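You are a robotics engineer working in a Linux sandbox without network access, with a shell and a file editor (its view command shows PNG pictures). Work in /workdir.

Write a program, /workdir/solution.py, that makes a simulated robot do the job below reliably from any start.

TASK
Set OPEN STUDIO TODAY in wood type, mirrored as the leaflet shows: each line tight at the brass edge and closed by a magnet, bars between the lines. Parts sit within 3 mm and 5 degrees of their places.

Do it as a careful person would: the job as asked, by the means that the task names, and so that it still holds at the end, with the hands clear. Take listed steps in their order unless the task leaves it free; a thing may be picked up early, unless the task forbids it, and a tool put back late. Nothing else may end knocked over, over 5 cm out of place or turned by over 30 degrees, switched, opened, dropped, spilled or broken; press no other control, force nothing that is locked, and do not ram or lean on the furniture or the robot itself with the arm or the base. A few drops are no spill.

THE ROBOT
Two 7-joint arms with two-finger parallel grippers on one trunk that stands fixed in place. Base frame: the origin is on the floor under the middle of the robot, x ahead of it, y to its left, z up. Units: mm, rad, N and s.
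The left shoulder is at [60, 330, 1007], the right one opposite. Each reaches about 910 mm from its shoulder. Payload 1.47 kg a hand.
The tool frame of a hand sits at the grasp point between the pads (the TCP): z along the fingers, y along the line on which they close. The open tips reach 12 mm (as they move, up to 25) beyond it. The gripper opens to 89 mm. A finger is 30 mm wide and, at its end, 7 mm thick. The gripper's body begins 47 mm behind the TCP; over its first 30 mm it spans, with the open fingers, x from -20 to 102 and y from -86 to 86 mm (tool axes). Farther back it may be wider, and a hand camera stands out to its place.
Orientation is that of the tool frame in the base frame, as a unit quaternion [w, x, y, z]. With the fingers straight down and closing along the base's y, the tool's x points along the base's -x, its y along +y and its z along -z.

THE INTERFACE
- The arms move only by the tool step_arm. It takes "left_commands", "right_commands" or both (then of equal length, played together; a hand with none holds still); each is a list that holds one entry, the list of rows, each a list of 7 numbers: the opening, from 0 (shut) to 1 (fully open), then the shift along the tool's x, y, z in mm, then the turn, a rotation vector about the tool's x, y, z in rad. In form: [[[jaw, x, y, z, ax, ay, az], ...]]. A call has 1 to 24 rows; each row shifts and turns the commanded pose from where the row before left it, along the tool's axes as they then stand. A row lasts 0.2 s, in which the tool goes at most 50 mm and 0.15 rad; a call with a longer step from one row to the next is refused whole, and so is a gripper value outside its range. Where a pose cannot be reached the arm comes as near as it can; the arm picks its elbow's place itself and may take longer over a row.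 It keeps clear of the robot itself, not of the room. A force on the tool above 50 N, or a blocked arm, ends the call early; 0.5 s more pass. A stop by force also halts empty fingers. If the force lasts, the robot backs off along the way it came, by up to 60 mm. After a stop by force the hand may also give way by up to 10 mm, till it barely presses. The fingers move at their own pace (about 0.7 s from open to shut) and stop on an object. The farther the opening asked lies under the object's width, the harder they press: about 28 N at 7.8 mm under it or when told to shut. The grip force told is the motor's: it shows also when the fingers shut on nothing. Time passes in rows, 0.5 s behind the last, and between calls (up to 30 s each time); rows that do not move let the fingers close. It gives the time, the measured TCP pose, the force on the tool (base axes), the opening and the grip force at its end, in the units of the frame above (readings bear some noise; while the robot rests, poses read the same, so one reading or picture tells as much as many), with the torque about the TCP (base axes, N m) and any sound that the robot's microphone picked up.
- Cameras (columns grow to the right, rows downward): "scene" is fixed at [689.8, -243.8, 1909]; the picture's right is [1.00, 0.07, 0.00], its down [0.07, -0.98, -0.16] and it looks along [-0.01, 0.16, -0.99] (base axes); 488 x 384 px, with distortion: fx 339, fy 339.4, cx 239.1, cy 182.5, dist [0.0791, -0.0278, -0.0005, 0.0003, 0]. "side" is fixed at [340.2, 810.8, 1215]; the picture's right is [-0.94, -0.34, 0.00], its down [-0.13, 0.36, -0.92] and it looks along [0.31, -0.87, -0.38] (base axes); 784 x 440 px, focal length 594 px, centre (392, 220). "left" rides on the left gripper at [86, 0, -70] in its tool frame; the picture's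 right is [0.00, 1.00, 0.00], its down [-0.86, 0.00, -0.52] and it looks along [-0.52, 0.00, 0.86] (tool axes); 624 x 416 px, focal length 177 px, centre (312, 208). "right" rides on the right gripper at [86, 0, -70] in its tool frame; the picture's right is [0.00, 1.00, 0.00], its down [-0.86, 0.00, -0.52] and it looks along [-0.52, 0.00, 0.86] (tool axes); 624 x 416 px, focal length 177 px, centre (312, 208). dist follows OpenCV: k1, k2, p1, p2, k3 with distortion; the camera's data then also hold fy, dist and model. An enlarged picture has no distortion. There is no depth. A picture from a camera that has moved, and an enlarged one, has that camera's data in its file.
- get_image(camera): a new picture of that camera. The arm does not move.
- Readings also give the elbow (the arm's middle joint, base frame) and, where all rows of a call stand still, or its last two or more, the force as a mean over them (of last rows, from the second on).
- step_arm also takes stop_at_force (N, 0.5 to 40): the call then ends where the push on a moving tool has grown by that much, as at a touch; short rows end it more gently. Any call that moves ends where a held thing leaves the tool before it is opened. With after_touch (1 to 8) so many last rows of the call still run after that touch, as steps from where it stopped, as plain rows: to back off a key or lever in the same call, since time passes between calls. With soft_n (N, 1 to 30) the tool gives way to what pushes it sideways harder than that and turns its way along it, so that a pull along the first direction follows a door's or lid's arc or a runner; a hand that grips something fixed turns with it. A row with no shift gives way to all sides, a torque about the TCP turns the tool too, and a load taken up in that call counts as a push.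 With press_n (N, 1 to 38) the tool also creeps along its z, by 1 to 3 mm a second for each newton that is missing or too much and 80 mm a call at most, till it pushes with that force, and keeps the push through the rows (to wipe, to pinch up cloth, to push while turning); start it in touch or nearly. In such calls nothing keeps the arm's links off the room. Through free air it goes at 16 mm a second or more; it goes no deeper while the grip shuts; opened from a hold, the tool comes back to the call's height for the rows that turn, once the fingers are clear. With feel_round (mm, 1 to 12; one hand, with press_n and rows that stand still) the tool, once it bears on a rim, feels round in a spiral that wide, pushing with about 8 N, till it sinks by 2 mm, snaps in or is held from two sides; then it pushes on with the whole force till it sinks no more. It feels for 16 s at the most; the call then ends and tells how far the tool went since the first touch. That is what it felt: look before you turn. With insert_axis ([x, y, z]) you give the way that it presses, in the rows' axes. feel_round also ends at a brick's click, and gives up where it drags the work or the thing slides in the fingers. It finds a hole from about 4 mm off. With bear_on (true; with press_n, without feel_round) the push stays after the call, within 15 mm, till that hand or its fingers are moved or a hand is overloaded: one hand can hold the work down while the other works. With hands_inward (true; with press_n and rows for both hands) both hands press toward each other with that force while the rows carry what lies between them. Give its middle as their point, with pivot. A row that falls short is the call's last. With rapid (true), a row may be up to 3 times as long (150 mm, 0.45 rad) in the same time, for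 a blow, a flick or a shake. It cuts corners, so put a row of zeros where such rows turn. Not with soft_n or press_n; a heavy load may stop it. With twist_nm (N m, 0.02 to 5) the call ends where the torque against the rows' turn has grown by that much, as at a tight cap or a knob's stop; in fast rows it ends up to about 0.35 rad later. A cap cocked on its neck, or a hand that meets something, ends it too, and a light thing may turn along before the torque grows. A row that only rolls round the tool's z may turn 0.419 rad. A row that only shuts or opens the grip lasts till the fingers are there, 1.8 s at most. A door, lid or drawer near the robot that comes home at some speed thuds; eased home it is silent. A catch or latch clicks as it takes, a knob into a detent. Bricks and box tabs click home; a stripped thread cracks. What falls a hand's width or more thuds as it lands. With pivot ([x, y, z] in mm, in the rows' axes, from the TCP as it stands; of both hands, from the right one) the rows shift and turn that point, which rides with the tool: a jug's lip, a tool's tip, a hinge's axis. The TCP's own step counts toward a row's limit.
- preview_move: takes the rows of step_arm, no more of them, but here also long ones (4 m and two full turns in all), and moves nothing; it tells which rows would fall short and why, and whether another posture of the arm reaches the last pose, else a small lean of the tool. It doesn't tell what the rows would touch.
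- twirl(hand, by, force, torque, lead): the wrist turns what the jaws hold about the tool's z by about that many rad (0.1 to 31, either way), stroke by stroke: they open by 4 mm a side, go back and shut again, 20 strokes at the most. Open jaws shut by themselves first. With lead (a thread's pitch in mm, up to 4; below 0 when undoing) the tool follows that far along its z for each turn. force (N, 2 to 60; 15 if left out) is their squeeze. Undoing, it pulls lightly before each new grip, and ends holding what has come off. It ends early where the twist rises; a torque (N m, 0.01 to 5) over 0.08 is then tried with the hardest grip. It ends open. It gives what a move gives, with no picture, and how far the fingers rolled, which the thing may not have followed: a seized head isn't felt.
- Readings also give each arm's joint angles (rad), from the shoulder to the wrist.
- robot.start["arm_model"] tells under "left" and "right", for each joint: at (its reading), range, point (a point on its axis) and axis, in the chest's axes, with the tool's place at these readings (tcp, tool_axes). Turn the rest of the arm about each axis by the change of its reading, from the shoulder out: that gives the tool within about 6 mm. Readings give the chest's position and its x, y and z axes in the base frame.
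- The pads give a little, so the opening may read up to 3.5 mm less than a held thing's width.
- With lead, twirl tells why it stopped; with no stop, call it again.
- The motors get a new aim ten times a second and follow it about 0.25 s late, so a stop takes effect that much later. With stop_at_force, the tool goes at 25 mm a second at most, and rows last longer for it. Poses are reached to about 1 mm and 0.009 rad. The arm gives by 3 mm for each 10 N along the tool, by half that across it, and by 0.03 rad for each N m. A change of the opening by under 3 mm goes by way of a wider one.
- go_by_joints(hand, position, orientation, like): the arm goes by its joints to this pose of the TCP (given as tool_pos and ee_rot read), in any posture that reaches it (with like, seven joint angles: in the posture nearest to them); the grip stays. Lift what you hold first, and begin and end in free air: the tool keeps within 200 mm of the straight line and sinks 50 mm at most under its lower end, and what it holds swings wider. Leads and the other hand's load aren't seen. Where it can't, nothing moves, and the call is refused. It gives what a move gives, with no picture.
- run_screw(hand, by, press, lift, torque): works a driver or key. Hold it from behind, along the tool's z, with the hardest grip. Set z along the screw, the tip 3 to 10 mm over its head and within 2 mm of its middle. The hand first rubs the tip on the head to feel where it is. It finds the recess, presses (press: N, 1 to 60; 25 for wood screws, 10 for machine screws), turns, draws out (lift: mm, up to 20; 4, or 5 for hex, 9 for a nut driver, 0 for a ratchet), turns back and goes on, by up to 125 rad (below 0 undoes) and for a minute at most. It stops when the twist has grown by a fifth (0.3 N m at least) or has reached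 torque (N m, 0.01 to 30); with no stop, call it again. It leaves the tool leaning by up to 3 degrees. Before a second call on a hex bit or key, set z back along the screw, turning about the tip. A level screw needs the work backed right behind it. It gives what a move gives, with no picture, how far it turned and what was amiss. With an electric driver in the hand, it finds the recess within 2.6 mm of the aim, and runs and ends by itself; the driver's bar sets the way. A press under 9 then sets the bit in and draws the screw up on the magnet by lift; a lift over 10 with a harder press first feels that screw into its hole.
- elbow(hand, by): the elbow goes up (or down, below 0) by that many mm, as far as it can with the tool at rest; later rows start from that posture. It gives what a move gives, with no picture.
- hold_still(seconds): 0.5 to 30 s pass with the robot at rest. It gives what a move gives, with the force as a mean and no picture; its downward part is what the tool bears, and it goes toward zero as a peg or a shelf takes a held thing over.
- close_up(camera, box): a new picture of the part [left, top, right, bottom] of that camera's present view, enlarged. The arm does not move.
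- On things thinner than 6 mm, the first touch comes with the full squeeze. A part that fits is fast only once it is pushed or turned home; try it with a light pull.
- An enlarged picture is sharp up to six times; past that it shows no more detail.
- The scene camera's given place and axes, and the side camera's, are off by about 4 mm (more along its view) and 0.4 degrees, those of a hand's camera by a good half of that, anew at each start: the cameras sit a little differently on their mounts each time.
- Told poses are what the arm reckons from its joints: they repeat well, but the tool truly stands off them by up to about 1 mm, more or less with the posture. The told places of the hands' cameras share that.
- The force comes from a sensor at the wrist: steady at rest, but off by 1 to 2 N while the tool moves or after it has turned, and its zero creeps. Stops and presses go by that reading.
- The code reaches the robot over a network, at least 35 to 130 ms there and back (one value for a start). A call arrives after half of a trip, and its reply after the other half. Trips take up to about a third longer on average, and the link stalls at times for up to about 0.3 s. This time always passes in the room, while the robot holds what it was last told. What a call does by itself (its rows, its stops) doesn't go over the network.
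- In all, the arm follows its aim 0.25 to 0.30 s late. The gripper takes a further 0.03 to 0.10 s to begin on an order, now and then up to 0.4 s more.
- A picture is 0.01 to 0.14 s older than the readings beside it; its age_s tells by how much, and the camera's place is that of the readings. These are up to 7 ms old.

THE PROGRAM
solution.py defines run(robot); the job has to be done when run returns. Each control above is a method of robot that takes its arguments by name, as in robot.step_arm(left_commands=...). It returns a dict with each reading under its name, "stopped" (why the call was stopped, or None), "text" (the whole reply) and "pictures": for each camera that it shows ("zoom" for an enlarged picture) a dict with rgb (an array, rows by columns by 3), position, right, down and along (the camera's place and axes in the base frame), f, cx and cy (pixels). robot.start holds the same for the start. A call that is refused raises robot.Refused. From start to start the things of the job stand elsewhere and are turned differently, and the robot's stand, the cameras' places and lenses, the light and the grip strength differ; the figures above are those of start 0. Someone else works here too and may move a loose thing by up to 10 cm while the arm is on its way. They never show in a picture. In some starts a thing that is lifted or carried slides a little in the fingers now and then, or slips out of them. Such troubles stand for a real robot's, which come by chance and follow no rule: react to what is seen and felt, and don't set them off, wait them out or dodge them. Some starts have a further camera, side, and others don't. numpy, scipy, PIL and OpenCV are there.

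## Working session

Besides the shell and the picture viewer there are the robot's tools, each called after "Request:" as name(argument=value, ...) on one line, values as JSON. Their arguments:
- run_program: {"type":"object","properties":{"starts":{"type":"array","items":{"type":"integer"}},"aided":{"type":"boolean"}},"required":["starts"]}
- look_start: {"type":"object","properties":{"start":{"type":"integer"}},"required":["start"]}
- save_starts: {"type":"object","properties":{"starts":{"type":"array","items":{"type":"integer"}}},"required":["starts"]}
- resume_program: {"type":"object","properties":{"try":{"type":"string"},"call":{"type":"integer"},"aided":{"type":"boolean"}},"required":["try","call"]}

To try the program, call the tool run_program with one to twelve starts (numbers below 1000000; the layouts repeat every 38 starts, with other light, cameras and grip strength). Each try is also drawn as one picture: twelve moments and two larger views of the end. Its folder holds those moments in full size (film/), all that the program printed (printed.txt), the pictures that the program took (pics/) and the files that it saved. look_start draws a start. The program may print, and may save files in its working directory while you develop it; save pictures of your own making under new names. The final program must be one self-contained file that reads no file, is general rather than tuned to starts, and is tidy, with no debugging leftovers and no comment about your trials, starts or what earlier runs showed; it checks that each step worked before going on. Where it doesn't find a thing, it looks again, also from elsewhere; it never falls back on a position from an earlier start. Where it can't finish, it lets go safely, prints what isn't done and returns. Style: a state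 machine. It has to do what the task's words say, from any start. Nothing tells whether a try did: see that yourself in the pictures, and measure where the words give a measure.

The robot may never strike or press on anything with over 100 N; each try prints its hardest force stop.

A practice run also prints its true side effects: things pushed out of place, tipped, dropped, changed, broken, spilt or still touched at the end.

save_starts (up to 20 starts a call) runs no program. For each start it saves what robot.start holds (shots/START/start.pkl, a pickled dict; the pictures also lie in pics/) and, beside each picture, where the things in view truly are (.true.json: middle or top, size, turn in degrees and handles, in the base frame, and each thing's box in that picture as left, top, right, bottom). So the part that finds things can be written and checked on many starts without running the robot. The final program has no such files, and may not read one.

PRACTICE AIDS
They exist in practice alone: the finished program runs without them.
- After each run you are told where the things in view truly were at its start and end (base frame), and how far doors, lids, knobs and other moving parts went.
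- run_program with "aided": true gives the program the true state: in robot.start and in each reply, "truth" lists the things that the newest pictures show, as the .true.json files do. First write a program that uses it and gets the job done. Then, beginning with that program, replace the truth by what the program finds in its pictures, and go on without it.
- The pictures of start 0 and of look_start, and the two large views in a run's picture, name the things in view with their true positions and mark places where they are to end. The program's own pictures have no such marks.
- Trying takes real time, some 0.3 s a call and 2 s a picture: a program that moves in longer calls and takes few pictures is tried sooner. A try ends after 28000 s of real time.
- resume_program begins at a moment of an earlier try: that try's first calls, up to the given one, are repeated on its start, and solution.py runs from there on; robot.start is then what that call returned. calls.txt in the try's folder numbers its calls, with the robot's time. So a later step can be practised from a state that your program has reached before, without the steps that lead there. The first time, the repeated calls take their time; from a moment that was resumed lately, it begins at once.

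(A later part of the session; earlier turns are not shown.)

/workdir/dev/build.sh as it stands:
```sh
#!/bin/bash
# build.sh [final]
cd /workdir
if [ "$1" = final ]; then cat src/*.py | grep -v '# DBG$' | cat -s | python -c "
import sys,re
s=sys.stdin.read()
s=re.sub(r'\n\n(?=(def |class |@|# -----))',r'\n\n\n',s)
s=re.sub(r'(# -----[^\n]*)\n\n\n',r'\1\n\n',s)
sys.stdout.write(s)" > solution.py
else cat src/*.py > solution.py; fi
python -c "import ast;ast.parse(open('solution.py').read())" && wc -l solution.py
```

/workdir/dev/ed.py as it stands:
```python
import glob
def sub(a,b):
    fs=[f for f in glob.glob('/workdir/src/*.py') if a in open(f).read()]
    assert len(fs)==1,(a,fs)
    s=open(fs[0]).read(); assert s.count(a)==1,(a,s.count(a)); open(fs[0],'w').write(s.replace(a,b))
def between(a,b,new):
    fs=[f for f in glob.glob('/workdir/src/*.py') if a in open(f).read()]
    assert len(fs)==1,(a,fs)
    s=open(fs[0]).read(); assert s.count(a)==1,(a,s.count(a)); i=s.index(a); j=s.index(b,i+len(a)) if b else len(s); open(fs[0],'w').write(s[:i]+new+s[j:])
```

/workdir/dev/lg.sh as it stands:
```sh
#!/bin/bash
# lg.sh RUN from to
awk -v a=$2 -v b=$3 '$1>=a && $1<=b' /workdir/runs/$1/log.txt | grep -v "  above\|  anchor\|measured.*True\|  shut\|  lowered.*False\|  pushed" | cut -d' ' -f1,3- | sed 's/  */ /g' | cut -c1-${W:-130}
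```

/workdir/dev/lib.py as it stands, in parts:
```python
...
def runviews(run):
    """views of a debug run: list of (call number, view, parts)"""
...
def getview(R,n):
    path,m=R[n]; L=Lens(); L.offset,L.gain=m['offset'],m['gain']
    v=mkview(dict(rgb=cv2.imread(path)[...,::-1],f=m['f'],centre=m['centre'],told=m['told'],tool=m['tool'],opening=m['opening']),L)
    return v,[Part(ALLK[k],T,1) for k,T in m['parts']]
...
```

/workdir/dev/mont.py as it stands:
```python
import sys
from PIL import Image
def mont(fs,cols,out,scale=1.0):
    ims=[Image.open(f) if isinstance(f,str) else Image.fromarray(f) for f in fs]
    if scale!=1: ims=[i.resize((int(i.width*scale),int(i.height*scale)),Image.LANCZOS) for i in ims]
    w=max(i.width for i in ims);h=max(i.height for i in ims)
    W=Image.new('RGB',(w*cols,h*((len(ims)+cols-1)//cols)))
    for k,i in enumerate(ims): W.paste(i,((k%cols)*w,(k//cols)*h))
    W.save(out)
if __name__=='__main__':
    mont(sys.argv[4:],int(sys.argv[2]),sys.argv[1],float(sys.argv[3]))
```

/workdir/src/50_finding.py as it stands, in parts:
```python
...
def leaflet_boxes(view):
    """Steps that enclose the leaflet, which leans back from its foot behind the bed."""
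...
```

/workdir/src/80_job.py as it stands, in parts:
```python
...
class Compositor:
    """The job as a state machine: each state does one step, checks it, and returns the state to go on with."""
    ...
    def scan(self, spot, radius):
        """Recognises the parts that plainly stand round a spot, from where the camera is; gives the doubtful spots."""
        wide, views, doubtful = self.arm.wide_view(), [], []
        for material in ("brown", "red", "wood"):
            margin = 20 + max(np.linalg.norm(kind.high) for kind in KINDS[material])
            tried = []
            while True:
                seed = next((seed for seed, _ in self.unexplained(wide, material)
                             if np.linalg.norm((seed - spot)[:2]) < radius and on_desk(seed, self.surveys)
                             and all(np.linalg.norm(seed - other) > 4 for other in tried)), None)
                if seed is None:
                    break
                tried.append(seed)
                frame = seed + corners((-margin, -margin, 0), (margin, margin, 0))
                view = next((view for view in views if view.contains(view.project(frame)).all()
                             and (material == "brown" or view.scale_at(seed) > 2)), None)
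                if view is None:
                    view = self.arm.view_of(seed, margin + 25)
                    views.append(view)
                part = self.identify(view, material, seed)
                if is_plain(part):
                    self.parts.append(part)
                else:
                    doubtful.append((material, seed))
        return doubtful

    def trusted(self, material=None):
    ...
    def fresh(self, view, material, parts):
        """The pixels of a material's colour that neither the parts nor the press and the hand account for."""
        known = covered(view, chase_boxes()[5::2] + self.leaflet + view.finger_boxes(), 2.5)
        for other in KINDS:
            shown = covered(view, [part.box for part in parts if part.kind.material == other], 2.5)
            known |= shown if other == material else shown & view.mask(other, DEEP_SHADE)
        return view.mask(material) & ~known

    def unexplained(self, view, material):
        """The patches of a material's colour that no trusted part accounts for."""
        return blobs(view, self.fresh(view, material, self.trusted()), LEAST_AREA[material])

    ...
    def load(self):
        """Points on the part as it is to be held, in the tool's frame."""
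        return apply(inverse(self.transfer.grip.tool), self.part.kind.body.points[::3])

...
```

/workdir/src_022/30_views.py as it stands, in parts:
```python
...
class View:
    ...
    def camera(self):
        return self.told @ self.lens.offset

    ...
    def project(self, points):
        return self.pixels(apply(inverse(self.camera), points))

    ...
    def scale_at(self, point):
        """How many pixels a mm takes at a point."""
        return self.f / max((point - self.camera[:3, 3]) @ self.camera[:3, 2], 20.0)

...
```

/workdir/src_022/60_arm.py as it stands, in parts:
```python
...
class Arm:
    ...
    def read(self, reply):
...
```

View /workdir/runs/023_start59/film.png

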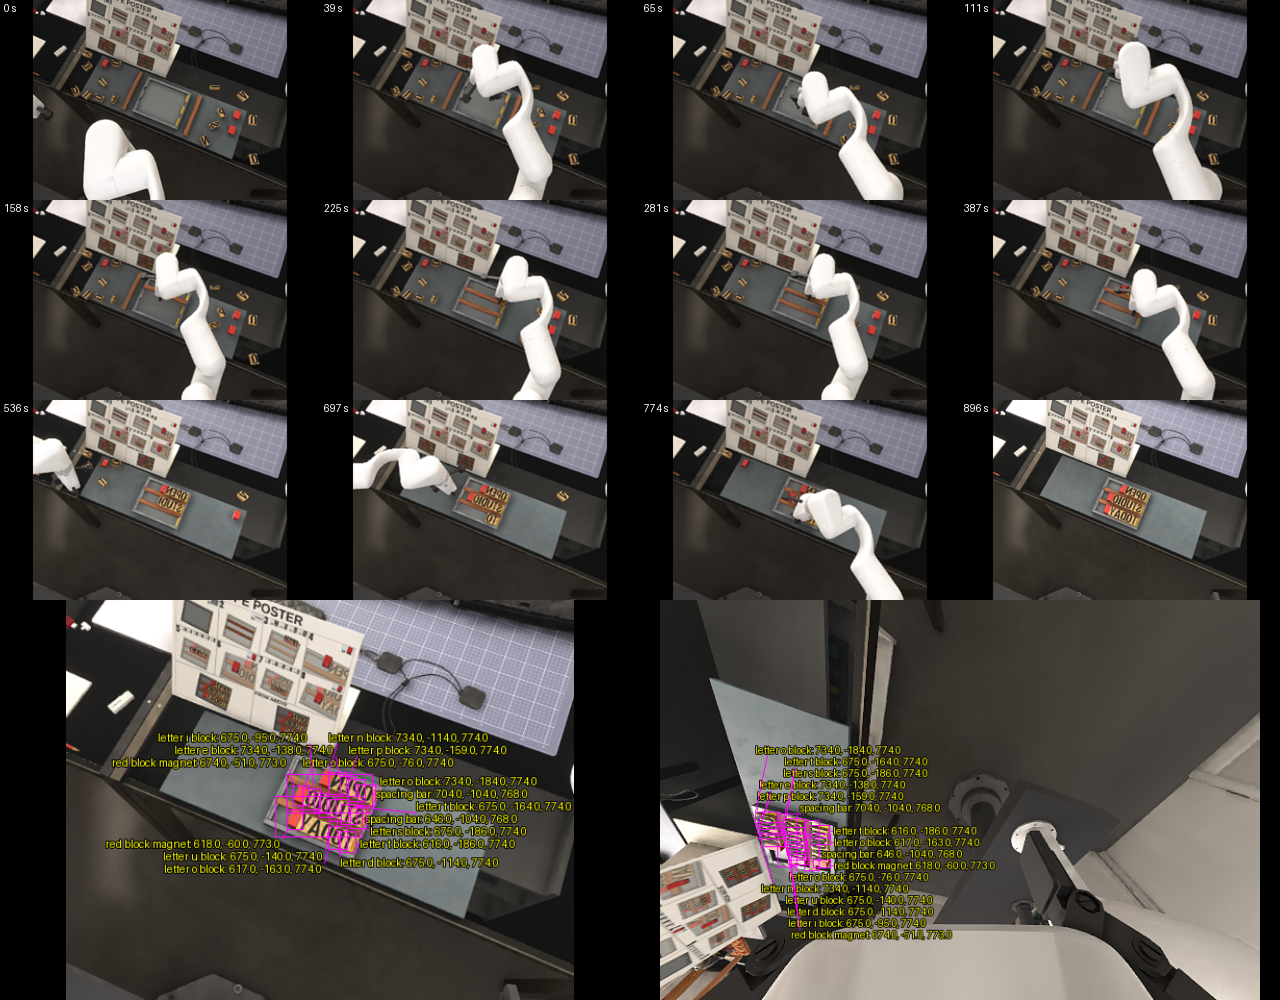

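```bash
cd /workdir && awk '$1>=600' runs/023_start59/log.txt | cut -c1-150 | head -40; echo ---56; grep -n "found D\|<- D" runs/023_start56/log.txt | cut -c1-150; awk '$1>=374 && $1<=390' runs/023_start56/calls.txt | cut -c1-200; cat dev/v1.py; cat src/60_arm.py | sed -n 60,229p
```

```text
603 1123   hover 1.0 [-1.2  0.6 -0. ] 0.1 z 7.0
606 1129   shut 36.0 of 36.0 [-0.1  0.3  0.3] [-0.1  0.1  0.1]
611 1138   anchor [-0.44  0.13 -0.14] 0.06 0.93 376 2
612 1140   in hand 0.94 [-0.68  0.2  -1.66] [-0.29  0.07 -0.18]
614 1143   above [ 0.02  0.36 18.38] [ 0.09  0.15 -0.12]
615 1144   above [-0.18 -0.04 15.08] [ 0.09  0.15 -0.12]
616 1148   lowered [-0.18 -0.84  1.08] drop 1.8 [ 0.  -0.1 -0.5] False
617 1153   pushed 0.53 [ 0.1  0.8 -0.3] True
622 1164   measured magnet 1.0 [ 0.12  1.2  -0.  ] 0.1 True
629 1175   anchor [-2.01  0.65 -0.24] 0.07 0.87 550 2
630 1176   measured O 1.0 [ 0.01 -0.19  0.  ] 0.1 True
630 1176   measured P 1.0 [ 0.04 -0.03  0.  ] 0.1 True
630 1176   measured E 1.0 [0.   0.06 0.  ] 0.0 True
630 1177   measured N 0.95 [0.07 0.16 0.  ] 0.0 True
630 1177   measured magnet 1.0 [-0.92  0.16 -0.  ] 0.2 True
631 1178   measured S 1.0 [-0.01 -0.14  0.  ] 0.1 True
631 1178   measured T 1.0 [-0.04 -0.02 -0.  ] 0.0 True
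631 1178   measured U 1.0 [0.   0.07 0.  ] 0.1 True
631 1178   measured D 1.0 [-0.05  0.17  0.  ] 0.1 True
631 1178   measured I 1.0 [-0.09  0.23 -0.  ] 0.1 True
631 1178   measured O 1.0 [-0.14  0.38 -0.  ] 0.1 True
631 1178   measured magnet 1.0 [-0.44  0.35 -0.  ] 0.1 True
632 1179   measured T 1.0 [ 0.19 -0.17  0.  ] 0.0 True
632 1179   measured O 1.0 [ 0.27 -0.09 -0.  ] 0.1 True
632 1179   measured D 1.0 [0.43 0.05 0.  ] 0.1 True
632 1179   measured A 1.0 [-0.08  0.09  0.  ] 0.1 True
632 1179   measured Y 0.99 [ 0.51  0.15 -0.  ] 0.0 True
632 1179   measured magnet 0.99 [ 2.14  0.18 -0.  ] 0.2 True
---56
13:58  138   found D at (-87, 257) 1.0 z 7.5 yaw 15 [ 0. -0.  1.] 1 
139:324  629 the D of STUDIO <- D at (-87, 257) left cost 0.1 gap 7.0 to [ 0. -6. 12.] lean 0 skew 0 w 40.0 [0. 0. 1.]
169:403  769   found D at (26, 385) 0.97 z 0.5 yaw -100 [-1.  0. -0.] 4 [np.float64(0.91), np.float64(0.97), np.float64(0.59), np.float64(0.58), np.fl
225:545 1023 the D of TODAY <- D at (26, 385) left cost 1.0 gap 7.0 to [  0. 160.   9.] lean 50 skew 0 w 40.0 [-0.2  0.   1. ]
245:578 1072   found D at (0, 164) 1.0 z 7.5 yaw -90 [ 0. -0.  1.] 1 
246:578 1072 the D of TODAY <- D at (0, 164) right cost 0.0 gap 7.0 to [-58. -29.  12.] lean 0 skew 0 w 40.0 [0. 0. 1.]
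374 546.2 s step_arm
375 547.6 s step_arm
376 547.7 s close_up
377 547.9 s preview_move
378 551.7 s step_arm
379 551.9 s preview_move
380 555.1 s step_arm
381 555.2 s close_up
382 556.0 s step_arm
383 557.9 s step_arm
384 558.7 s step_arm
385 558.8 s preview_move
386 561.0 s step_arm
387 561.1 s get_image
388 561.3 s close_up
389 561.4 s close_up
390 562.0 s close_up
exec(open('dev/lib.py').read())
R=runviews("/workdir/runs/"+sys.argv[1]); ims=[]
ns=[]
for w in sys.argv[2].split(','):
    if '-' in w: a,b=map(int,w.split('-')); ns+=[n for n in R if a<=n<=b and ('zoom' in R[n][0] or os.environ.get('ALL'))]
    else: ns.append(min(R,key=lambda n:abs(n-int(w)+.1)))
for n in ns[:12]:
    v,parts=getview(R,n); im=v.rgb.astype(np.uint8).copy()
    cv2.putText(im,str(n),(5,30),0,1,(0,255,0),2)
    ims.append(cv2.resize(im,None,fx=float(os.environ.get('S',.7)),fy=float(os.environ.get('S',.7)),interpolation=cv2.INTER_AREA))
print(ns)
mont(ims,int(os.environ.get('C',4)),'pics/a.png')
        self.tool = self.base @ pose(Rotation.from_quat([x, y, z, w]).as_matrix(), reply[self.side + "_tool_pos"])
        self.force = self.base[:3, :3] @ reply[self.side + "_ft_force"]
        self.opening = float(reply[self.side + "_grip_width"])
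        self.joints = reply[self.side + "_joint angles"]
        self.stopped, self.fell_short = reply["stopped"], "out of reach" in reply["text"]
        open("steps.txt", "a").write("%d %s %s %s %s %s | %s\n" % (CALLS[0], self.side, (inverse(self.base) @ self.tool)[:3, 3].round(1), self.joints, self.force.round(1), self.opening, " / ".join(l for l in reply["text"].splitlines() if not l.startswith(("left_", "right_", "chest", "time")))))  # DBG

    def slack(self, T):
        """How much farther (mm) the arm could stretch at the tool pose T."""
        v = T[:3, 3] - WRIST_BACK * T[:3, 2] - self.shoulder
        axial = v @ T[:3, 2]
        return ARM_SPAN - np.hypot(np.sqrt(max(v @ v - axial ** 2, 0)) - WRIST_ASIDE, axial)

    def strain(self, T):
        """How awkward the tool pose T is for the arm: 0 if it is easy, infinite if it is out of reach."""
        wrist = apply(inverse(self.base), T[:3, 3] - WRIST_BACK * T[:3, 2])
        spare = np.array([self.slack(T) - 6, np.hypot(*(wrist - SHOULDERS[self.side])[:2]) - 195,
                          wrist[0] - 170, 166 - abs(self.roll(T))])
        across = max(0.0, -wrist[1] * np.sign(SHOULDERS[self.side][1])) / max(wrist[0], 1.0)
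        return np.inf if spare.min() < 0 else np.maximum(1 - spare / 25, 0).sum() + 4 * across ** 2

    def roll(self, T):
        """The camera's side against the way out from the shoulder; the wrist's stops lie near 180."""
        return wrapped(self._split(T)[1] - self._bearing(T))

    def _bearing(self, T):
        return heading(T[:3, 3] - WRIST_BACK * T[:3, 2] - self.shoulder)

    @staticmethod
    def _split(T):
        """The tool's orientation as a swing (a level rotation vector) after a yaw with the fingers down."""
        axis = np.cross(-Z, T[:3, 2])
        sine = np.linalg.norm(axis)
        swing = axis * (np.arctan2(sine, -T[2, 2]) / sine if sine > 1e-9 else 1.0)
        return swing, heading(rotation(-swing) @ T[:3, 0])

    def path(self, A, B, step, turn_step=0.125):
        """Poses from A to B on a straight line, rolling the way that avoids the wrist's stops."""
        (swing_a, yaw_a), (swing_b, yaw_b) = self._split(A), self._split(B)
        change = wrapped(yaw_b - yaw_a)
        if abs(change) > 12:
            roll_a = self.roll(A) if degrees_between(A, self.aim) > 1 else self._wrist_roll()
            wanted = self.roll(B) - roll_a + wrapped(self._bearing(B) - self._bearing(A))
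            change += 360 * round((wanted - change) / 360)
        angle = np.hypot(np.radians(change), np.linalg.norm(swing_b - swing_a))
        n = int(max(1, np.ceil(distance(A, B) / step), np.ceil(angle / turn_step)))
        return [pose(rotation(swing_a + t * (swing_b - swing_a)) @ tool_down(yaw_a + t * change),
                     A[:3, 3] + t * (B[:3, 3] - A[:3, 3])) for t in np.arange(1, n + 1) / n]

    def _wrist_roll(self):
        """The present roll, counted on past 180 where the last joint has gone that way."""
        roll = self.roll(self.aim)
        by_joint = np.degrees(self.joints[6]) * (1 if self.side == "left" else -1)
        return roll + 360 * round((by_joint - roll) / 360)

    def _commands(self, poses):
        steps = [inverse(a) @ b for a, b in zip(poses, poses[1:])]
        rows = [[self.jaw, *step[:3, 3].tolist(), *rotation_vector(step[:3, :3]).tolist()] for step in steps]
        return {self.side + "_commands": [rows]}

    def can_follow(self, *stops):
        """Whether the arm, as it stands, would get through all the stops."""
        poses = [self.aim]
        for stop in stops:
            if differ(poses[-1], stop):
                poses += self.path(poses[-1], stop, 500, 0.9)
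        try:
            text = self.robot.preview_move(**self._commands(poses[:25]))["text"] if poses[1:] else ""
        except self.robot.Refused:
            log("  preview refused")  # DBG
            return False
        log("  preview", text[:230], self.joints) if "fall short" in text else 0  # DBG
        return "fall short" not in text

    def play(self, poses, **guard):
        """Runs through the poses; False if the arm was stopped or fell short."""
        for i in range(0, len(poses), 24):
            chunk = [self.aim] + poses[i:i + 24]
            self.read(self.robot.step_arm(**self._commands(chunk), **guard))
            self.aim = chunk[-1]
            if self.stopped or self.fell_short or distance(self.aim, self.tool) > 25:
                log("  halt:", self.stopped, (self.tool - self.aim)[:3, 3].round(1), round(degrees_between(self.aim, self.tool), 1), self.joints, round(self.slack(self.aim)), round(self.roll(self.aim))) if "stop_at_force" not in guard or "as was asked" not in str(self.stopped) else 0  # DBG
                self.aim = self._stopping_place(chunk)
                return False
        return True

    def _stopping_place(self, chunk):
        """The commanded pose after a stop: on the rows' line, as far along as the tool got."""
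        best = self.tool
        if self.stopped and "line" in self.stopped:
            gap = np.inf
            for a, b in zip(chunk, chunk[1:]):
                way = b[:3, 3] - a[:3, 3]
                t = np.clip((self.tool[:3, 3] - a[:3, 3]) @ way / max(way @ way, 1e-9), 0, 1)
                swing = rotation(t * rotation_vector(a[:3, :3].T @ b[:3, :3]))
                place = pose(a[:3, :3] @ swing, a[:3, 3] + t * way)
                if distance(place, self.tool) < gap:
                    best, gap = place, distance(place, self.tool)
        return best

    def move(self, *stops, step=40.0, rest=2, trim=0.8, **guard):
        """Goes through the stops in turn, with a row's pause between them, then rests for some rows."""
        poses, here = [], self.aim
        for stop in stops:
            if differ(here, stop):
                poses += self.path(here, stop, step) + [stop]
                here = stop
        arrived = self.play(poses[:-1] + [here] * rest, **guard)
        if arrived and rest:
            self.trim(trim)
        return arrived

    def trim(self, share):
        """Takes a share of the gap to the free-standing tool as an error of the aim, which later moves make up for."""
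        if np.linalg.norm(self.force) < 3:
            gap = inverse(self.aim) @ self.tool
            self.aim = self.aim @ pose(rotation(0.7 * share * rotation_vector(gap[:3, :3])), share * gap[:3, 3])

    def swing_to_rest(self, posture):
        """Goes to the rest pose by the joints, into the posture nearest to the given one; False if that is refused."""
        rest = inverse(self.base) @ self.rest_pose
        x, y, z, w = Rotation.from_matrix(rest[:3, :3]).as_quat().tolist()
        try:
            self.read(self.robot.go_by_joints(hand=self.side, position=rest[:3, 3].tolist(), orientation=[w, x, y, z],
                                              like=list(posture)))
        except self.robot.Refused:
            log("  swing refused", self.side, self.joints)  # DBG
            return False
        self.aim = self.tool
        log("  swung", self.side, self.joints)  # DBG
        return self.resting

    def feel(self, T, force, step=2.0):
        """Creeps toward T; True if something was touched on the way."""
        return not self.move(T, step=step, rest=0, stop_at_force=force)

    def open_on_the_way(self, opening):
        self.jaw = float(np.clip(opening / FULL_OPENING, 0, 1))

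    def set_opening(self, opening):
        self.open_on_the_way(opening)
        self.play([self.aim] * 3)

    def wide_view(self):
        return View(self.robot.get_image(camera=self.side)["pictures"][self.side], self)

    def scene_view(self):
        """A close-up of the middle of the scene camera's picture."""
        size = np.array(self.robot.start["pictures"]["scene"]["rgb"].shape[1::-1])
        box = [round(v) for v in (*(0.2 * size), *(0.8 * size))]
        return View(self.robot.close_up(camera="scene", box=box)["pictures"]["zoom"], self)

    def view_of(self, points, margin=10.0):
        """A close-up that shows the points, with a margin in mm round them."""
        seen = apply(inverse(self.tool @ CAMERA_IN_TOOL @ self.lens.offset), np.atleast_2d(points))
        depth = np.maximum(seen[:, 2:], 20.0)
        u, border = seen[:, :2] / depth * self.f + self.size / 2, margin * self.f / depth
        low, high = np.maximum((u - border).min(0), 0), np.minimum((u + border).max(0), self.size)
        half = self.size / 2 * np.clip(((high - low) / self.size).max(), 1 / 6, 1)
        middle = np.clip((low + high) / 2, half, self.size - half)
        box = [int(round(v)) for v in (*(middle - half), *(middle + half))]
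        return View(self.robot.close_up(camera=self.side, box=box)["pictures"]["zoom"], self)

    @property
    def f(self):
        return self.robot.start["pictures"][self.side]["f"]

    @property
    def size(self):
        return np.array(self.robot.start["pictures"][self.side]["rgb"].shape[1::-1], float)
```

```bash
cd /workdir && awk '$1>=612 && $1<=624' runs/023_start59/steps.txt | cut -c1-260; sed -n 1,30p runs/023_start56/log.txt | cut -c1-140; awk '$1>=380 && $1<=384' runs/023_start56/steps.txt | cut -c1-260; S=.8 C=3 ALL=1 python dev/v1.py 023_start56 59-66,381,387
```

```text
613 left [618.4 -47.6 829. ] [-0.08, 1.326, 1.395, 1.175, -1.236, 1.44, -0.513] [ 0.  -0.1 -0.5] 36.0 | left joints allow a turn about the tool's z of: [2.443, -3.665]
614 left [618.3 -47.6 820.5] [-0.084, 1.335, 1.384, 1.182, -1.241, 1.424, -0.511] [ 0.   0.  -0.5] 36.0 | left joints allow a turn about the tool's z of: [2.443, -3.665]
615 left [618.1 -48.  817.2] [-0.082, 1.339, 1.381, 1.183, -1.243, 1.419, -0.51] [ 0.1  0.1 -0.5] 36.0 | left joints allow a turn about the tool's z of: [2.443, -3.665]
616 left [618.1 -48.8 803.2] [-0.082, 1.363, 1.375, 1.189, -1.264, 1.403, -0.506] [ 0.  -0.1 -0.5] 36.0 | left joints allow a turn about the tool's z of: [2.443, -3.665]
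617 left [618.2 -52.7 803.7] [-0.077, 1.363, 1.375, 1.185, -1.264, 1.395, -0.504] [ 0.1  0.8 -0.3] 36.0 | left joints allow a turn about the tool's z of: [2.443, -3.665] / stopped in row 12 (left hand): the force on the tool changed by as much as was asked; th
618 left [618.  -52.  800.9] [-0.077, 1.367, 1.37, 1.185, -1.264, 1.393, -0.504] [0.2 1.6 0.4] 36.0 | left joints allow a turn about the tool's z of: [2.443, -3.665] / stopped in row 3 (left hand): the force on the tool changed by as much as was asked; the com
619 left [618.3 -52.9 801.1] [-0.073, 1.367, 1.37, 1.18, -1.264, 1.393, -0.506] [-0.   0.1  0.1] 40.9 | left joints allow a turn about the tool's z of: [2.443, -3.665]
620 left [618.4 -53.1 816.3] [-0.072, 1.342, 1.379, 1.175, -1.244, 1.41, -0.51] [ 0.  -0.2 -0.1] 40.9 | left joints allow a turn about the tool's z of: [2.443, -3.665]
621 left [617.6 -53.  841. ] [-0.066, 1.304, 1.391, 1.159, -1.213, 1.443, -0.517] [-0.3 -0.   0. ] 40.9 | left joints allow a turn about the tool's z of: [2.443, -3.665]
624 left [ 348.1  498.7 1037.1] [-2.229, 1.091, 2.267, 2.234, -0.763, 1.733, 1.475] [ 0.4 -0.7 -0.1] 40.9 | left joints allow a turn about the tool's z of: [5.061, -2.094]
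3   11   swung right [-2.429, 0.895, 2.299, 2.251, -0.62, 1.578, 1.318]
7   23   swung left [-2.421, 0.897, 2.297, 2.25, -0.625, 1.585, 1.319]
12   37 press 564.5027454335223 -95.82224445675635 [ 574.8 -104.6  767.6] 0.79 756
22   58 lens right [-1.  -0.6  2.6] [-2.5  0.7  2.5] [ 1.8 -0.7  2.5] [ 0.  -2.6 -1.8] 0.77 [1.   0.99 1.01]
25   67 touch True -2.1 [ 0.1 -0.9  0.6] 29.6
39   99 lens left [-1.1  0.7  1.6] [0.4 2.3 3.8] [2.7 0.3 0.9] [ 0.1 -0.5  2.3] 0.89 [1.01 0.99 1.  ]
42  107 touch True -0.41 [0.  0.  0.1] 30.4
48  117 leaflet ((np.float64(120.0), np.float64(32.0), -12.0), (np.float64(132.0), np.float64(478.0), 3.0))
54  127   found bar at (0, 147) 0.98 z 2.0 yaw -90 [-0.  0.  1.] 1 
55  128   found magnet at (72, 320) 1.0 z 7.0 yaw 90 [0. 0. 1.] 1 
56  130   found T at (72, 203) 1.0 z 7.5 yaw -90 [-0. -0.  1.] 1 
57  134   found Y at (18, 221) 1.0 z 7.5 yaw 96 [-0. -0.  1.] 1 
58  138   found D at (-87, 257) 1.0 z 7.5 yaw 15 [ 0. -0.  1.] 1 
59  141   found E at (-72, 203) 1.0 z 7.5 yaw -90 [-0. -0.  1.] 1 
63  148   found O at (20, 427) 1.0 z -0.5 yaw 10 [0. 0. 1.] 1 
64  151   found O at (-73, 405) 1.0 z -0.5 yaw 139 [-0. -0.  1.] 1 
70  160   found bar at (-0, -147) 0.93 z 2.0 yaw -90 [0. 0. 1.] 1 
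71  161   found magnet at (91, -343) 0.99 z 7.0 yaw 30 [-0. -0.  1.] 1 
72  163   found magnet at (-2, -333) 1.0 z 7.0 yaw 171 [-0.  0.  1.] 1 
73  164   found P at (160, -251) 0.98 z -0.5 yaw 16 [ 0. -0.  1.] 1 
74  166   found T at (181, -68) 1.0 z -0.5 yaw -53 [-0.  0.  1.] 1 
75  168   found O at (56, -276) 1.0 z 7.5 yaw 155 [-0.  0.  1.] 1 
76  170   found A at (30, -193) 1.0 z 7.5 yaw -49 [-0. -0.  1.] 1 
77  173   found S at (-57, -237) 1.0 z 7.5 yaw 48 [-0.  0.  1.] 1 
81  180   found U at (-1, -436) 0.91 z -0.5 yaw -87 [-0.  0.  1.] 1 
82  183   found I at (160, -361) 1.0 z -0.5 yaw 143 [ 0. -0.  1.] 1 
83  186   found N at (-89, -376) 1.0 z 4.7 yaw 122 [ 0.21 -0.12  0.97] 1 
83  186 survey: ['A', 'D', 'E', 'I', 'N', 'O', 'O', 'O', 'P', 'S', 'T', 'T', 'U', 'Y', 'bar', 'bar', 'magnet', 'magnet', 'magnet']
83  186 a bar <- bar at (-0, -147) right cost 0.0 gap 7.0 to [29.  0.  6.] lean 0 skew 0 w 18.0 [0. 0. 1.]
86  191   hover 0.99 [-0.1 -0.4 -0.7] 0.4 z 1.3
380 left [592.3 321.5 824.9] [-1.045, 0.969, 1.319, 1.89, -1.035, 1.19, 0.848] [-0.2  0.  -0.1] 54.0 | left joints allow a turn about the tool's z of: [4.014, -2.618]
382 left [593.1 320.6 811.1] [-1.03, 0.981, 1.29, 1.894, -1.054, 1.166, 0.855] [ 0.3  0.2 -0.3] 54.0 | left joints allow a turn about the tool's z of: [4.014, -2.793]
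383 left [592.7 320.9 797.2] [-1.018, 0.991, 1.26, 1.899, -1.07, 1.138, 0.862] [-0.4  0.5  1. ] 54.0 | left joints allow a turn about the tool's z of: [4.014, -3.491] / stopped in row 6 (left hand): the force on the tool changed by as much as was asked; the co
384 left [593.3 321.7 810.7] [-1.026, 0.97, 1.281, 1.894, -1.045, 1.154, 0.85] [ 0.2 -0.1 -0.2] 54.0 | left joints allow a turn about the tool's z of: [4.014, -2.793]
[59, 62, 63, 64, 381, 387]
```

View /workdir/pics/a.png

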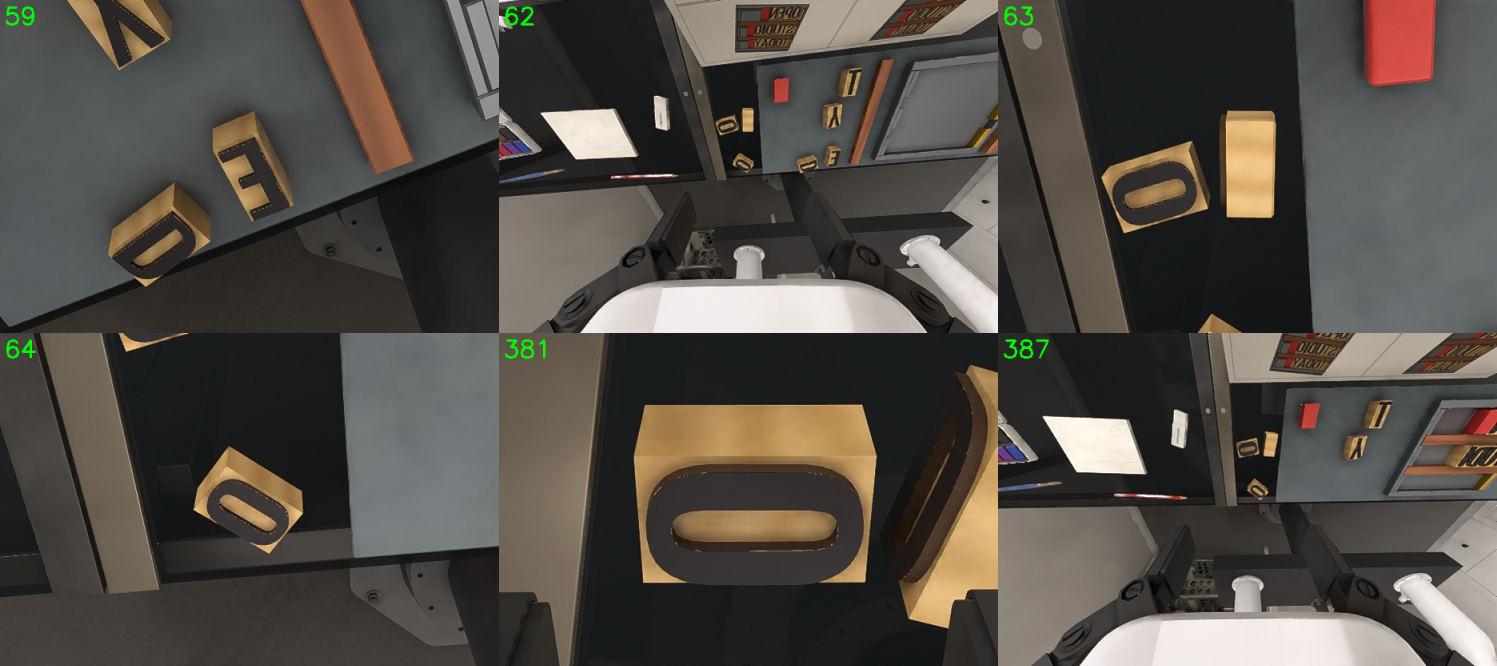

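```bash
cd /workdir && cat > dev/t20.py <<'EOF'
exec(open('dev/lib.py').read())
R=runviews('/workdir/runs/023_start56')
def trial():
    wide,parts=getview(R,62)
    J=Compositor.__new__(Compositor); J.parts=parts; J.leaflet=[]; J.surveys=0
    zooms=[getview(R,n)[0] for n in (63,64)]
    class A:
        def wide_view(s): return wide
        def view_of(s,seed,m): return min(zooms,key=lambda v:np.linalg.norm(v.project(seed)-np.array(v.rgb.shape[1::-1])/2))
    J.arm=A()
    globals()['note']=lambda p,m,s,*a: print('  seed',s.round(),'->',p, p and round(p.match,2))
    print([(m,s.round()) for m,s in J.scan(np.array([35,380,0.]),200)])
trial()
EOF
python dev/t20.py && python - <<'EOF'
exec(open('dev/ed.py').read())
sub('''                tried.append(seed)
                frame =''','''                frame =''')
sub('''                else:
                    doubtful.append((material, seed))
''','''                else:
                    tried.append(seed)
                    doubtful.append((material, seed))
''')
EOF
echo after; python dev/t20.py; grep -h "survey:" runs/02[23]*/log.txt | awk '{print NF-3}' | sort | uniq -c
```

```text
  seed [ 27. 384.   6.] -> O at (20, 427) 1.0
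  seed [-68. 404.   6.] -> O at (-73, 405) 1.0
[('brown', array([155., 341.,   6.])), ('red', array([172., 344.,   6.])), ('red', array([157., 366.,   6.])), ('red', array([142., 367.,   6.])), ('wood', array([152., 325.,   6.])), ('wood', array([168., 312.,   6.])), ('wood', array([140., 347.,   6.])), ('wood', array([137., 317.,   6.]))]
after
  seed [ 27. 384.   6.] -> O at (20, 427) 1.0
  seed [ 27. 384.   6.] -> None None
  seed [-68. 404.   6.] -> O at (-73, 405) 1.0
[('brown', array([155., 341.,   6.])), ('red', array([172., 344.,   6.])), ('red', array([157., 366.,   6.])), ('red', array([142., 367.,   6.])), ('wood', array([152., 325.,   6.])), ('wood', array([ 27., 384.,   6.])), ('wood', array([168., 312.,   6.])), ('wood', array([140., 347.,   6.])), ('wood', array([137., 317.,   6.]))]
      3 19
     22 20
```

```bash
cd /workdir && for f in runs/02[23]*/log.txt; do grep "survey:" $f | awk -v f=$f 'NF-3!=20{print f, $0}'; done | cut -c1-200; grep -c "survey:" runs/02[23]*/log.txt | grep -v ":1"; grep -h "no plan\|halt\|refused" runs/023*/log.txt | cut -c1-170 | head -30
```

```text
runs/022_start39/log.txt 85  223 survey: ['A', 'D', 'D', 'E', 'I', 'N', 'O', 'O', 'P', 'S', 'T', 'T', 'U', 'Y', 'bar', 'bar', 'magnet', 'magnet', 'magnet']
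runs/022_start42/log.txt 98  252 survey: ['A', 'D', 'D', 'E', 'I', 'N', 'O', 'O', 'O', 'P', 'S', 'T', 'U', 'Y', 'bar', 'bar', 'magnet', 'magnet', 'magnet']
runs/023_start56/log.txt 83  186 survey: ['A', 'D', 'E', 'I', 'N', 'O', 'O', 'O', 'P', 'S', 'T', 'T', 'U', 'Y', 'bar', 'bar', 'magnet', 'magnet', 'magnet']
runs/022_start39/log.txt:2
580 1067   swing refused right [0.674, -0.855, -0.833, 2.255, -0.59, 1.553, 1.286]
228  446   halt: stopped in row 17 (right hand): the held thing left the tool; the commanded pose is now the measured one [   4.3 -121.7   -2.2] 61.9 [-0.695, 1.26, 1.454
499  891   swing refused left [0.805, -0.981, -0.866, 2.244, -0.688, 1.642, 1.384]
576 1151   halt: stopped in row 15 (right hand): the held thing left the tool; the commanded pose is now the measured one [ 0.6  0.5 11.6] 0.3 [0.213, 0.852, 0.541, 1.246
444  850   halt: stopped in row 11 (right hand): the held thing left the tool; the commanded pose is now the measured one [  -0.  -231.4   -2.8] 106.7 [-1.243, 1.22, 1.52
605 1140   halt: stopped in row 12 (left hand): the held thing left the tool; the commanded pose is now the measured one [ 71.3 143.9 -11.3] 99.9 [-0.421, 1.299, 1.454, 1
371  740   halt: stopped in row 16 (left hand): the held thing left the tool; the commanded pose is now the measured one [-34.3 111.    4.5] 43.2 [-0.293, 1.145, 1.203, 1
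499  957   halt: stopped in row 7 (right hand): the held thing left the tool; the commanded pose is now the measured one [23.2 79.4 10.9] 12.4 [-0.433, 1.354, 1.508, 1.44
```

```bash
cd /workdir && W=150 dev/lg.sh 022_start39 48 86; echo; grep -n "found O\|survey" runs/022_start39/log.txt | cut -c1-140; echo; W=150 dev/lg.sh 022_start42 48 99 | grep -v "found.* 1 $"; grep -n "found T" runs/022_start42/log.txt | cut -c1-140; python - <<'EOF'
import json,glob
for K,n in ((1,'o'),(4,'t')):
    print(K,{(tuple(t['centre']),t['yaw'],t['tilt']) for f in glob.glob(f'shots/{K}/pics/*.true.json') for t in json.load(open(f))['things'] if t['name']==f'letter {n} block'})
EOF
grep press runs/022_start39/log.txt runs/022_start42/log.txt
```

```text
51 133 found bar at (-0, 147) 0.87 z 2.0 yaw -90 [ 0. -0. 1.] 1 
52 134 found magnet at (72, 321) 0.99 z 7.0 yaw 90 [-0. -0. 1.] 1 
53 138 found O at (0, 262) 1.0 z 7.5 yaw 90 [ 0. -0. 1.] 1 
54 141 found D at (72, 262) 1.0 z 7.5 yaw -90 [-0. -0. 1.] 1 
55 145 found D at (-49, 272) 0.98 z 7.5 yaw -13 [ 0. -0. 1.] 1 
56 149 found O at (67, 193) 1.0 z 7.5 yaw 9 [-0. -0. 1.] 1 
57 152 found T at (0, 203) 1.0 z 7.5 yaw -90 [0. 0. 1.] 1 
58 157 found Y at (-58, 202) 0.91 z 7.5 yaw 16 [ 0. -0. 1.] 1 
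64 175 found T at (-21, 382) 1.0 z -0.5 yaw -71 [0. 0. 1.] 1 
65 178 found E at (49, 398) 1.0 z -0.5 yaw 62 [0. 0. 1.] 1 
71 193 found bar at (-0, -147) 0.93 z 2.0 yaw -90 [0. 0. 1.] 1 
72 195 found magnet at (72, -320) 0.98 z 7.0 yaw 90 [-0. -0. 1.] 1 
73 196 found magnet at (0, -320) 0.97 z 7.0 yaw 90 [-0. -0. 1.] 1 
74 199 found U at (181, -75) 0.99 z -0.5 yaw 42 [-0. -0. 1.] 1 
75 202 found N at (131, -198) 1.0 z 4.7 yaw 156 [ 0.35 -0. 0.94] 1 
76 205 found P at (-14, -220) 1.0 z 7.5 yaw -113 [-0. 0. 1.] 1 
80 212 found A at (178, -335) 0.98 z -0.5 yaw 99 [-0. 0. 1.] 1 
81 215 found S at (-94, -392) 0.97 z -0.5 yaw 139 [-0. -0. 1.] 1 
82 217 found I at (45, -435) 0.97 z -0.5 yaw 171 [-0. 0. 1.] 1 
85 223 found bar at (-0, 147) 0.89 z 2.0 yaw -90 [-0. 0. 1.] 1 
85 223 survey: ['A', 'D', 'D', 'E', 'I', 'N', 'O', 'O', 'P', 'S', 'T', 'T', 'U', 'Y', 'bar', 'bar', 'magnet', 'magnet', 'magnet']
85 223 a bar <- bar at (-0, -147) right cost 0.0 gap 7.0 to [29. 0. 6.] lean 0 skew 0 w 18.0 [0. 0. 1.]

11:53  138   found O at (0, 262) 1.0 z 7.5 yaw 90 [ 0. -0.  1.] 1 
14:56  149   found O at (67, 193) 1.0 z 7.5 yaw 9 [-0. -0.  1.] 1 
29:85  223 survey: ['A', 'D', 'D', 'E', 'I', 'N', 'O', 'O', 'P', 'S', 'T', 'T', 'U', 'Y', 'bar', 'bar', 'magnet', 'magnet', 'magnet']
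191:445  975   found O at (152, -15) 1.0 z -0.5 yaw 110 [-0. -0.  1.] 1 
197:466 1017 survey: ['A', 'D', 'D', 'E', 'I', 'N', 'O', 'O', 'O', 'P', 'S', 'T', 'T', 'U', 'Y', 'bar', 'bar', 'magnet', 'magnet', 'magnet']

48 127 leaflet ((np.float64(120.0), np.float64(34.0), -12.0), (np.float64(132.0), np.float64(488.0), 3.0))
82 216 nothing wood [ -33. -444. 6.] 1 
85 221 nothing wood [ -28. -456. 6.] 1 
95 244 found N at (-36, -446) 0.86 z -0.5 yaw -41 [-0. -0. 1.] 4 [np.float64(0.86), np.float64(0.84), np.float64(0.85), np.float64(0.85), np.float64(0
98 252 survey: ['A', 'D', 'D', 'E', 'I', 'N', 'O', 'O', 'O', 'P', 'S', 'T', 'U', 'Y', 'bar', 'bar', 'magnet', 'magnet', 'magnet']
98 252 a bar <- bar at (-0, -147) right cost 0.0 gap 7.0 to [29. 0. 6.] lean 0 skew 0 w 18.0 [0. 0. 1.]
16:64  173   found T at (9, 394) 1.0 z -0.5 yaw -2 [-0. -0.  1.] 1 
181:422  909   found T at (160, -51) 1.0 z -0.5 yaw -4 [ 0. -0.  1.] 1 
1 {((730.0, -170.0, 762.0), -70.0, 0), ((577.0, 107.0, 770.0), -90.0, 0), ((644.0, 38.0, 770.0), 9.0, 0)}
4 {((637.0, 289.0, 762.0), -2.0, 0), ((787.0, -156.0, 762.0), -4.0, 0)}
runs/022_start39/log.txt:11   39 press 579.6503808918302 -156.25737481902144 [ 576.3 -154.3  766.5] 0.85 756
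runs/022_start42/log.txt:12   38 press 628.9197241599016 -106.82106440346931 [ 630.4 -104.5  764.1] 0.74 756
```

```bash
cd /workdir && cat > dev/t21.py <<'EOF'
exec(open('dev/lib.py').read())
ims=[]
for run,at in (('022_start39',(152,-15,6)),('022_start42',(160,-51,6))):
    R=runviews('/workdir/runs/'+run)
    for n in R:
        if 48<n<80 and 'zoom' not in R[n][0]:
            v,parts=getview(R,n)
            J=Compositor.__new__(Compositor); J.parts=parts; J.leaflet=leaflet_boxes(getview(R,max(k for k in R if k<=48))[0]); J.surveys=0
            u=v.project(np.array(at,float))
            print(run,n,v.camera[:3,3].round(),u.round(),[(s.round(),int(b.sum()/v.scale_at(s)**2)) for s,b in J.unexplained(v,'wood') if np.linalg.norm(s-at)<60])
            im=v.rgb.astype(np.uint8).copy(); im[J.fresh(v,'wood',parts)]=(0,255,0); cv2.circle(im,tuple(int(x) for x in u),18,(255,0,255),1)
            cv2.putText(im,str(n),(5,30),0,1,(0,255,0),2); ims.append(cv2.resize(im,None,fx=.75,fy=.75,interpolation=cv2.INTER_AREA))
mont(ims,4,'pics/a.png')
EOF
python dev/t21.py
```

```text
022_start39 50 [ 84. 201. 292.] [454. 145.] [(array([180., -65.,   6.]), 1900), (array([147., -11.,   6.]), 1308)]
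022_start39 63 [ 90. 369. 285.] [691. -59.] []
022_start39 70 [  94. -169.  292.] [185.  44.] [(array([152., -19.,   6.]), 1860)]
022_start39 79 [  90. -400.  291.] [ 74. 154.] [(array([151., -28.,   6.]), 2258)]
022_start42 51 [ 22. 162. 301.] [471. 156.] [(array([157., -66.,   6.]), 3160)]
022_start42 63 [ 95. 377. 297.] [693.  -8.] []
022_start42 70 [  96. -163.  295.] [221.  30.] [(array([159., -55.,   6.]), 1454), (array([ 158., -106.,    6.]), 991)]
```

View /workdir/pics/a.png

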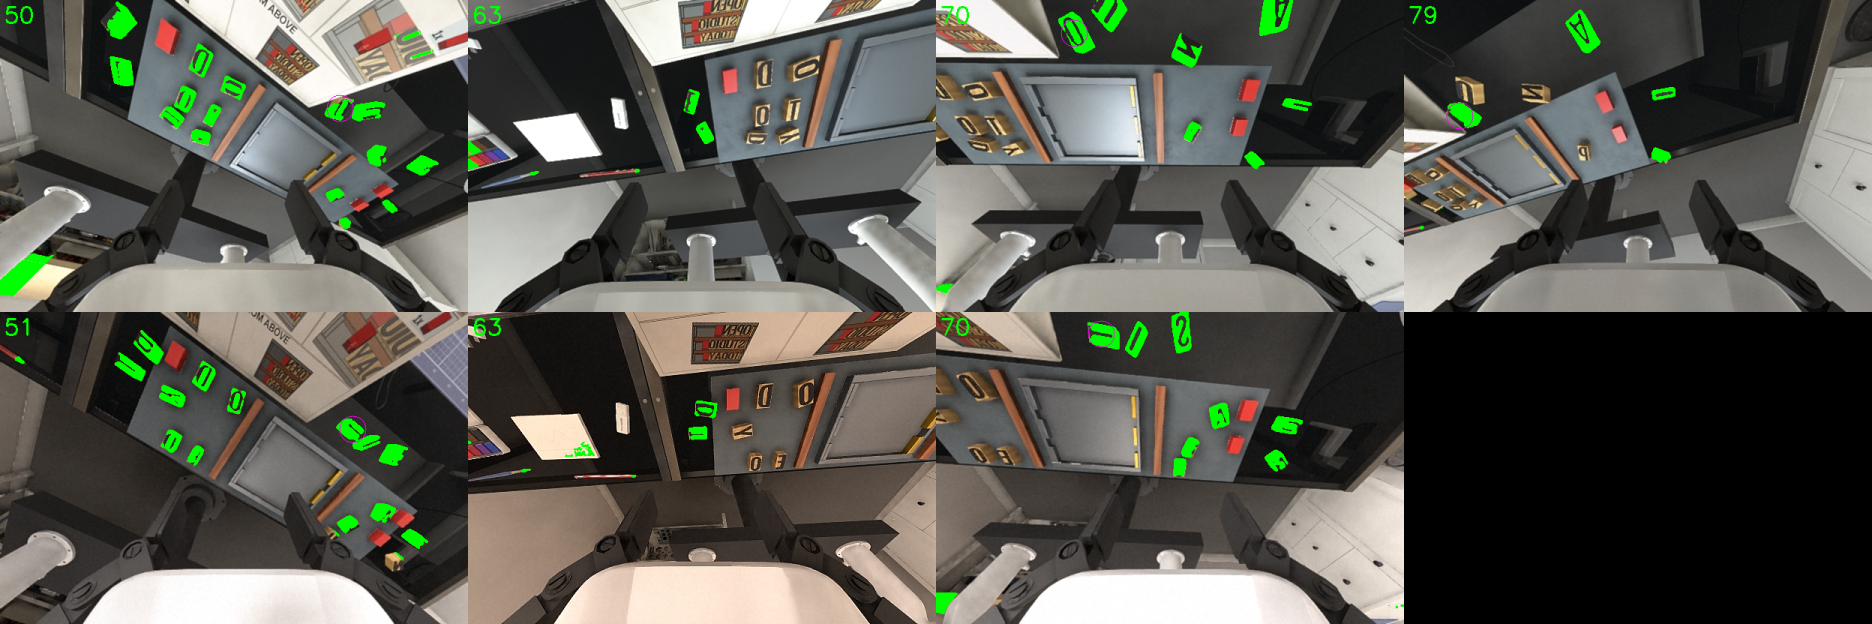

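```bash
cd /workdir && cat > dev/t20.py <<'EOF'
exec(open('dev/lib.py').read())
for run in ('022_start39','022_start42'):
    R=runviews('/workdir/runs/'+run)
    wide,parts=getview(R,70)
    J=Compositor.__new__(Compositor); J.parts=parts; J.leaflet=leaflet_boxes(getview(R,max(k for k in R if k<=48))[0]); J.surveys=0
    nxt=min(k for k in R if k>70 and 'zoom' not in R[k][0])
    zooms=[getview(R,n)[0] for n in R if 70<n<nxt and np.allclose(R[n][1]['told'][:3,3],R[70][1]['told'][:3,3],atol=1)]
    class A:
        def wide_view(s): return wide
        def view_of(s,seed,m): return min(zooms,key=lambda v:np.linalg.norm(v.project(seed)-np.array(v.rgb.shape[1::-1])/2)/v.scale_at(seed))
    J.arm=A()
    globals()['note']=lambda p,m,s,*a: print('  seed',s.round(),'->',p, p and round(p.match,2))
    print(run); print([(m,s.round()) for m,s in J.scan(np.array([35,-170,0.]),200)])
EOF
python dev/t20.py && dev/build.sh
```

```text
022_start39
  seed [  29. -147.    6.] -> bar at (-0, -147) 0.93
  seed [  72. -323.    6.] -> magnet at (72, -320) 0.98
  seed [  -1. -323.    6.] -> magnet at (0, -320) 0.97
  seed [152. -19.   6.] -> U at (181, -75) 0.99
  seed [152. -19.   6.] -> O at (152, -15) 0.98
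  seed [ 127. -195.    6.] -> N at (131, -198) 1.0
  seed [ -12. -219.    6.] -> P at (-14, -220) 1.0
[]
022_start42
  seed [  23. -147.    6.] -> bar at (-0, -147) 0.94
  seed [  72. -322.    6.] -> magnet at (72, -320) 0.99
  seed [  -1. -322.    6.] -> magnet at (0, -320) 0.99
  seed [159. -55.   6.] -> I at (159, -104) 1.0
  seed [159. -55.   6.] -> T at (160, -51) 0.99
  seed [ 173. -176.    6.] -> S at (173, -177) 1.0
  seed [ -40. -212.    6.] -> P at (-16, -221) 1.0
  seed [  57. -270.    6.] -> A at (57, -268) 1.0
  seed [ -70. -203.    6.] -> U at (-72, -203) 1.0
[]
2345 solution.py
```

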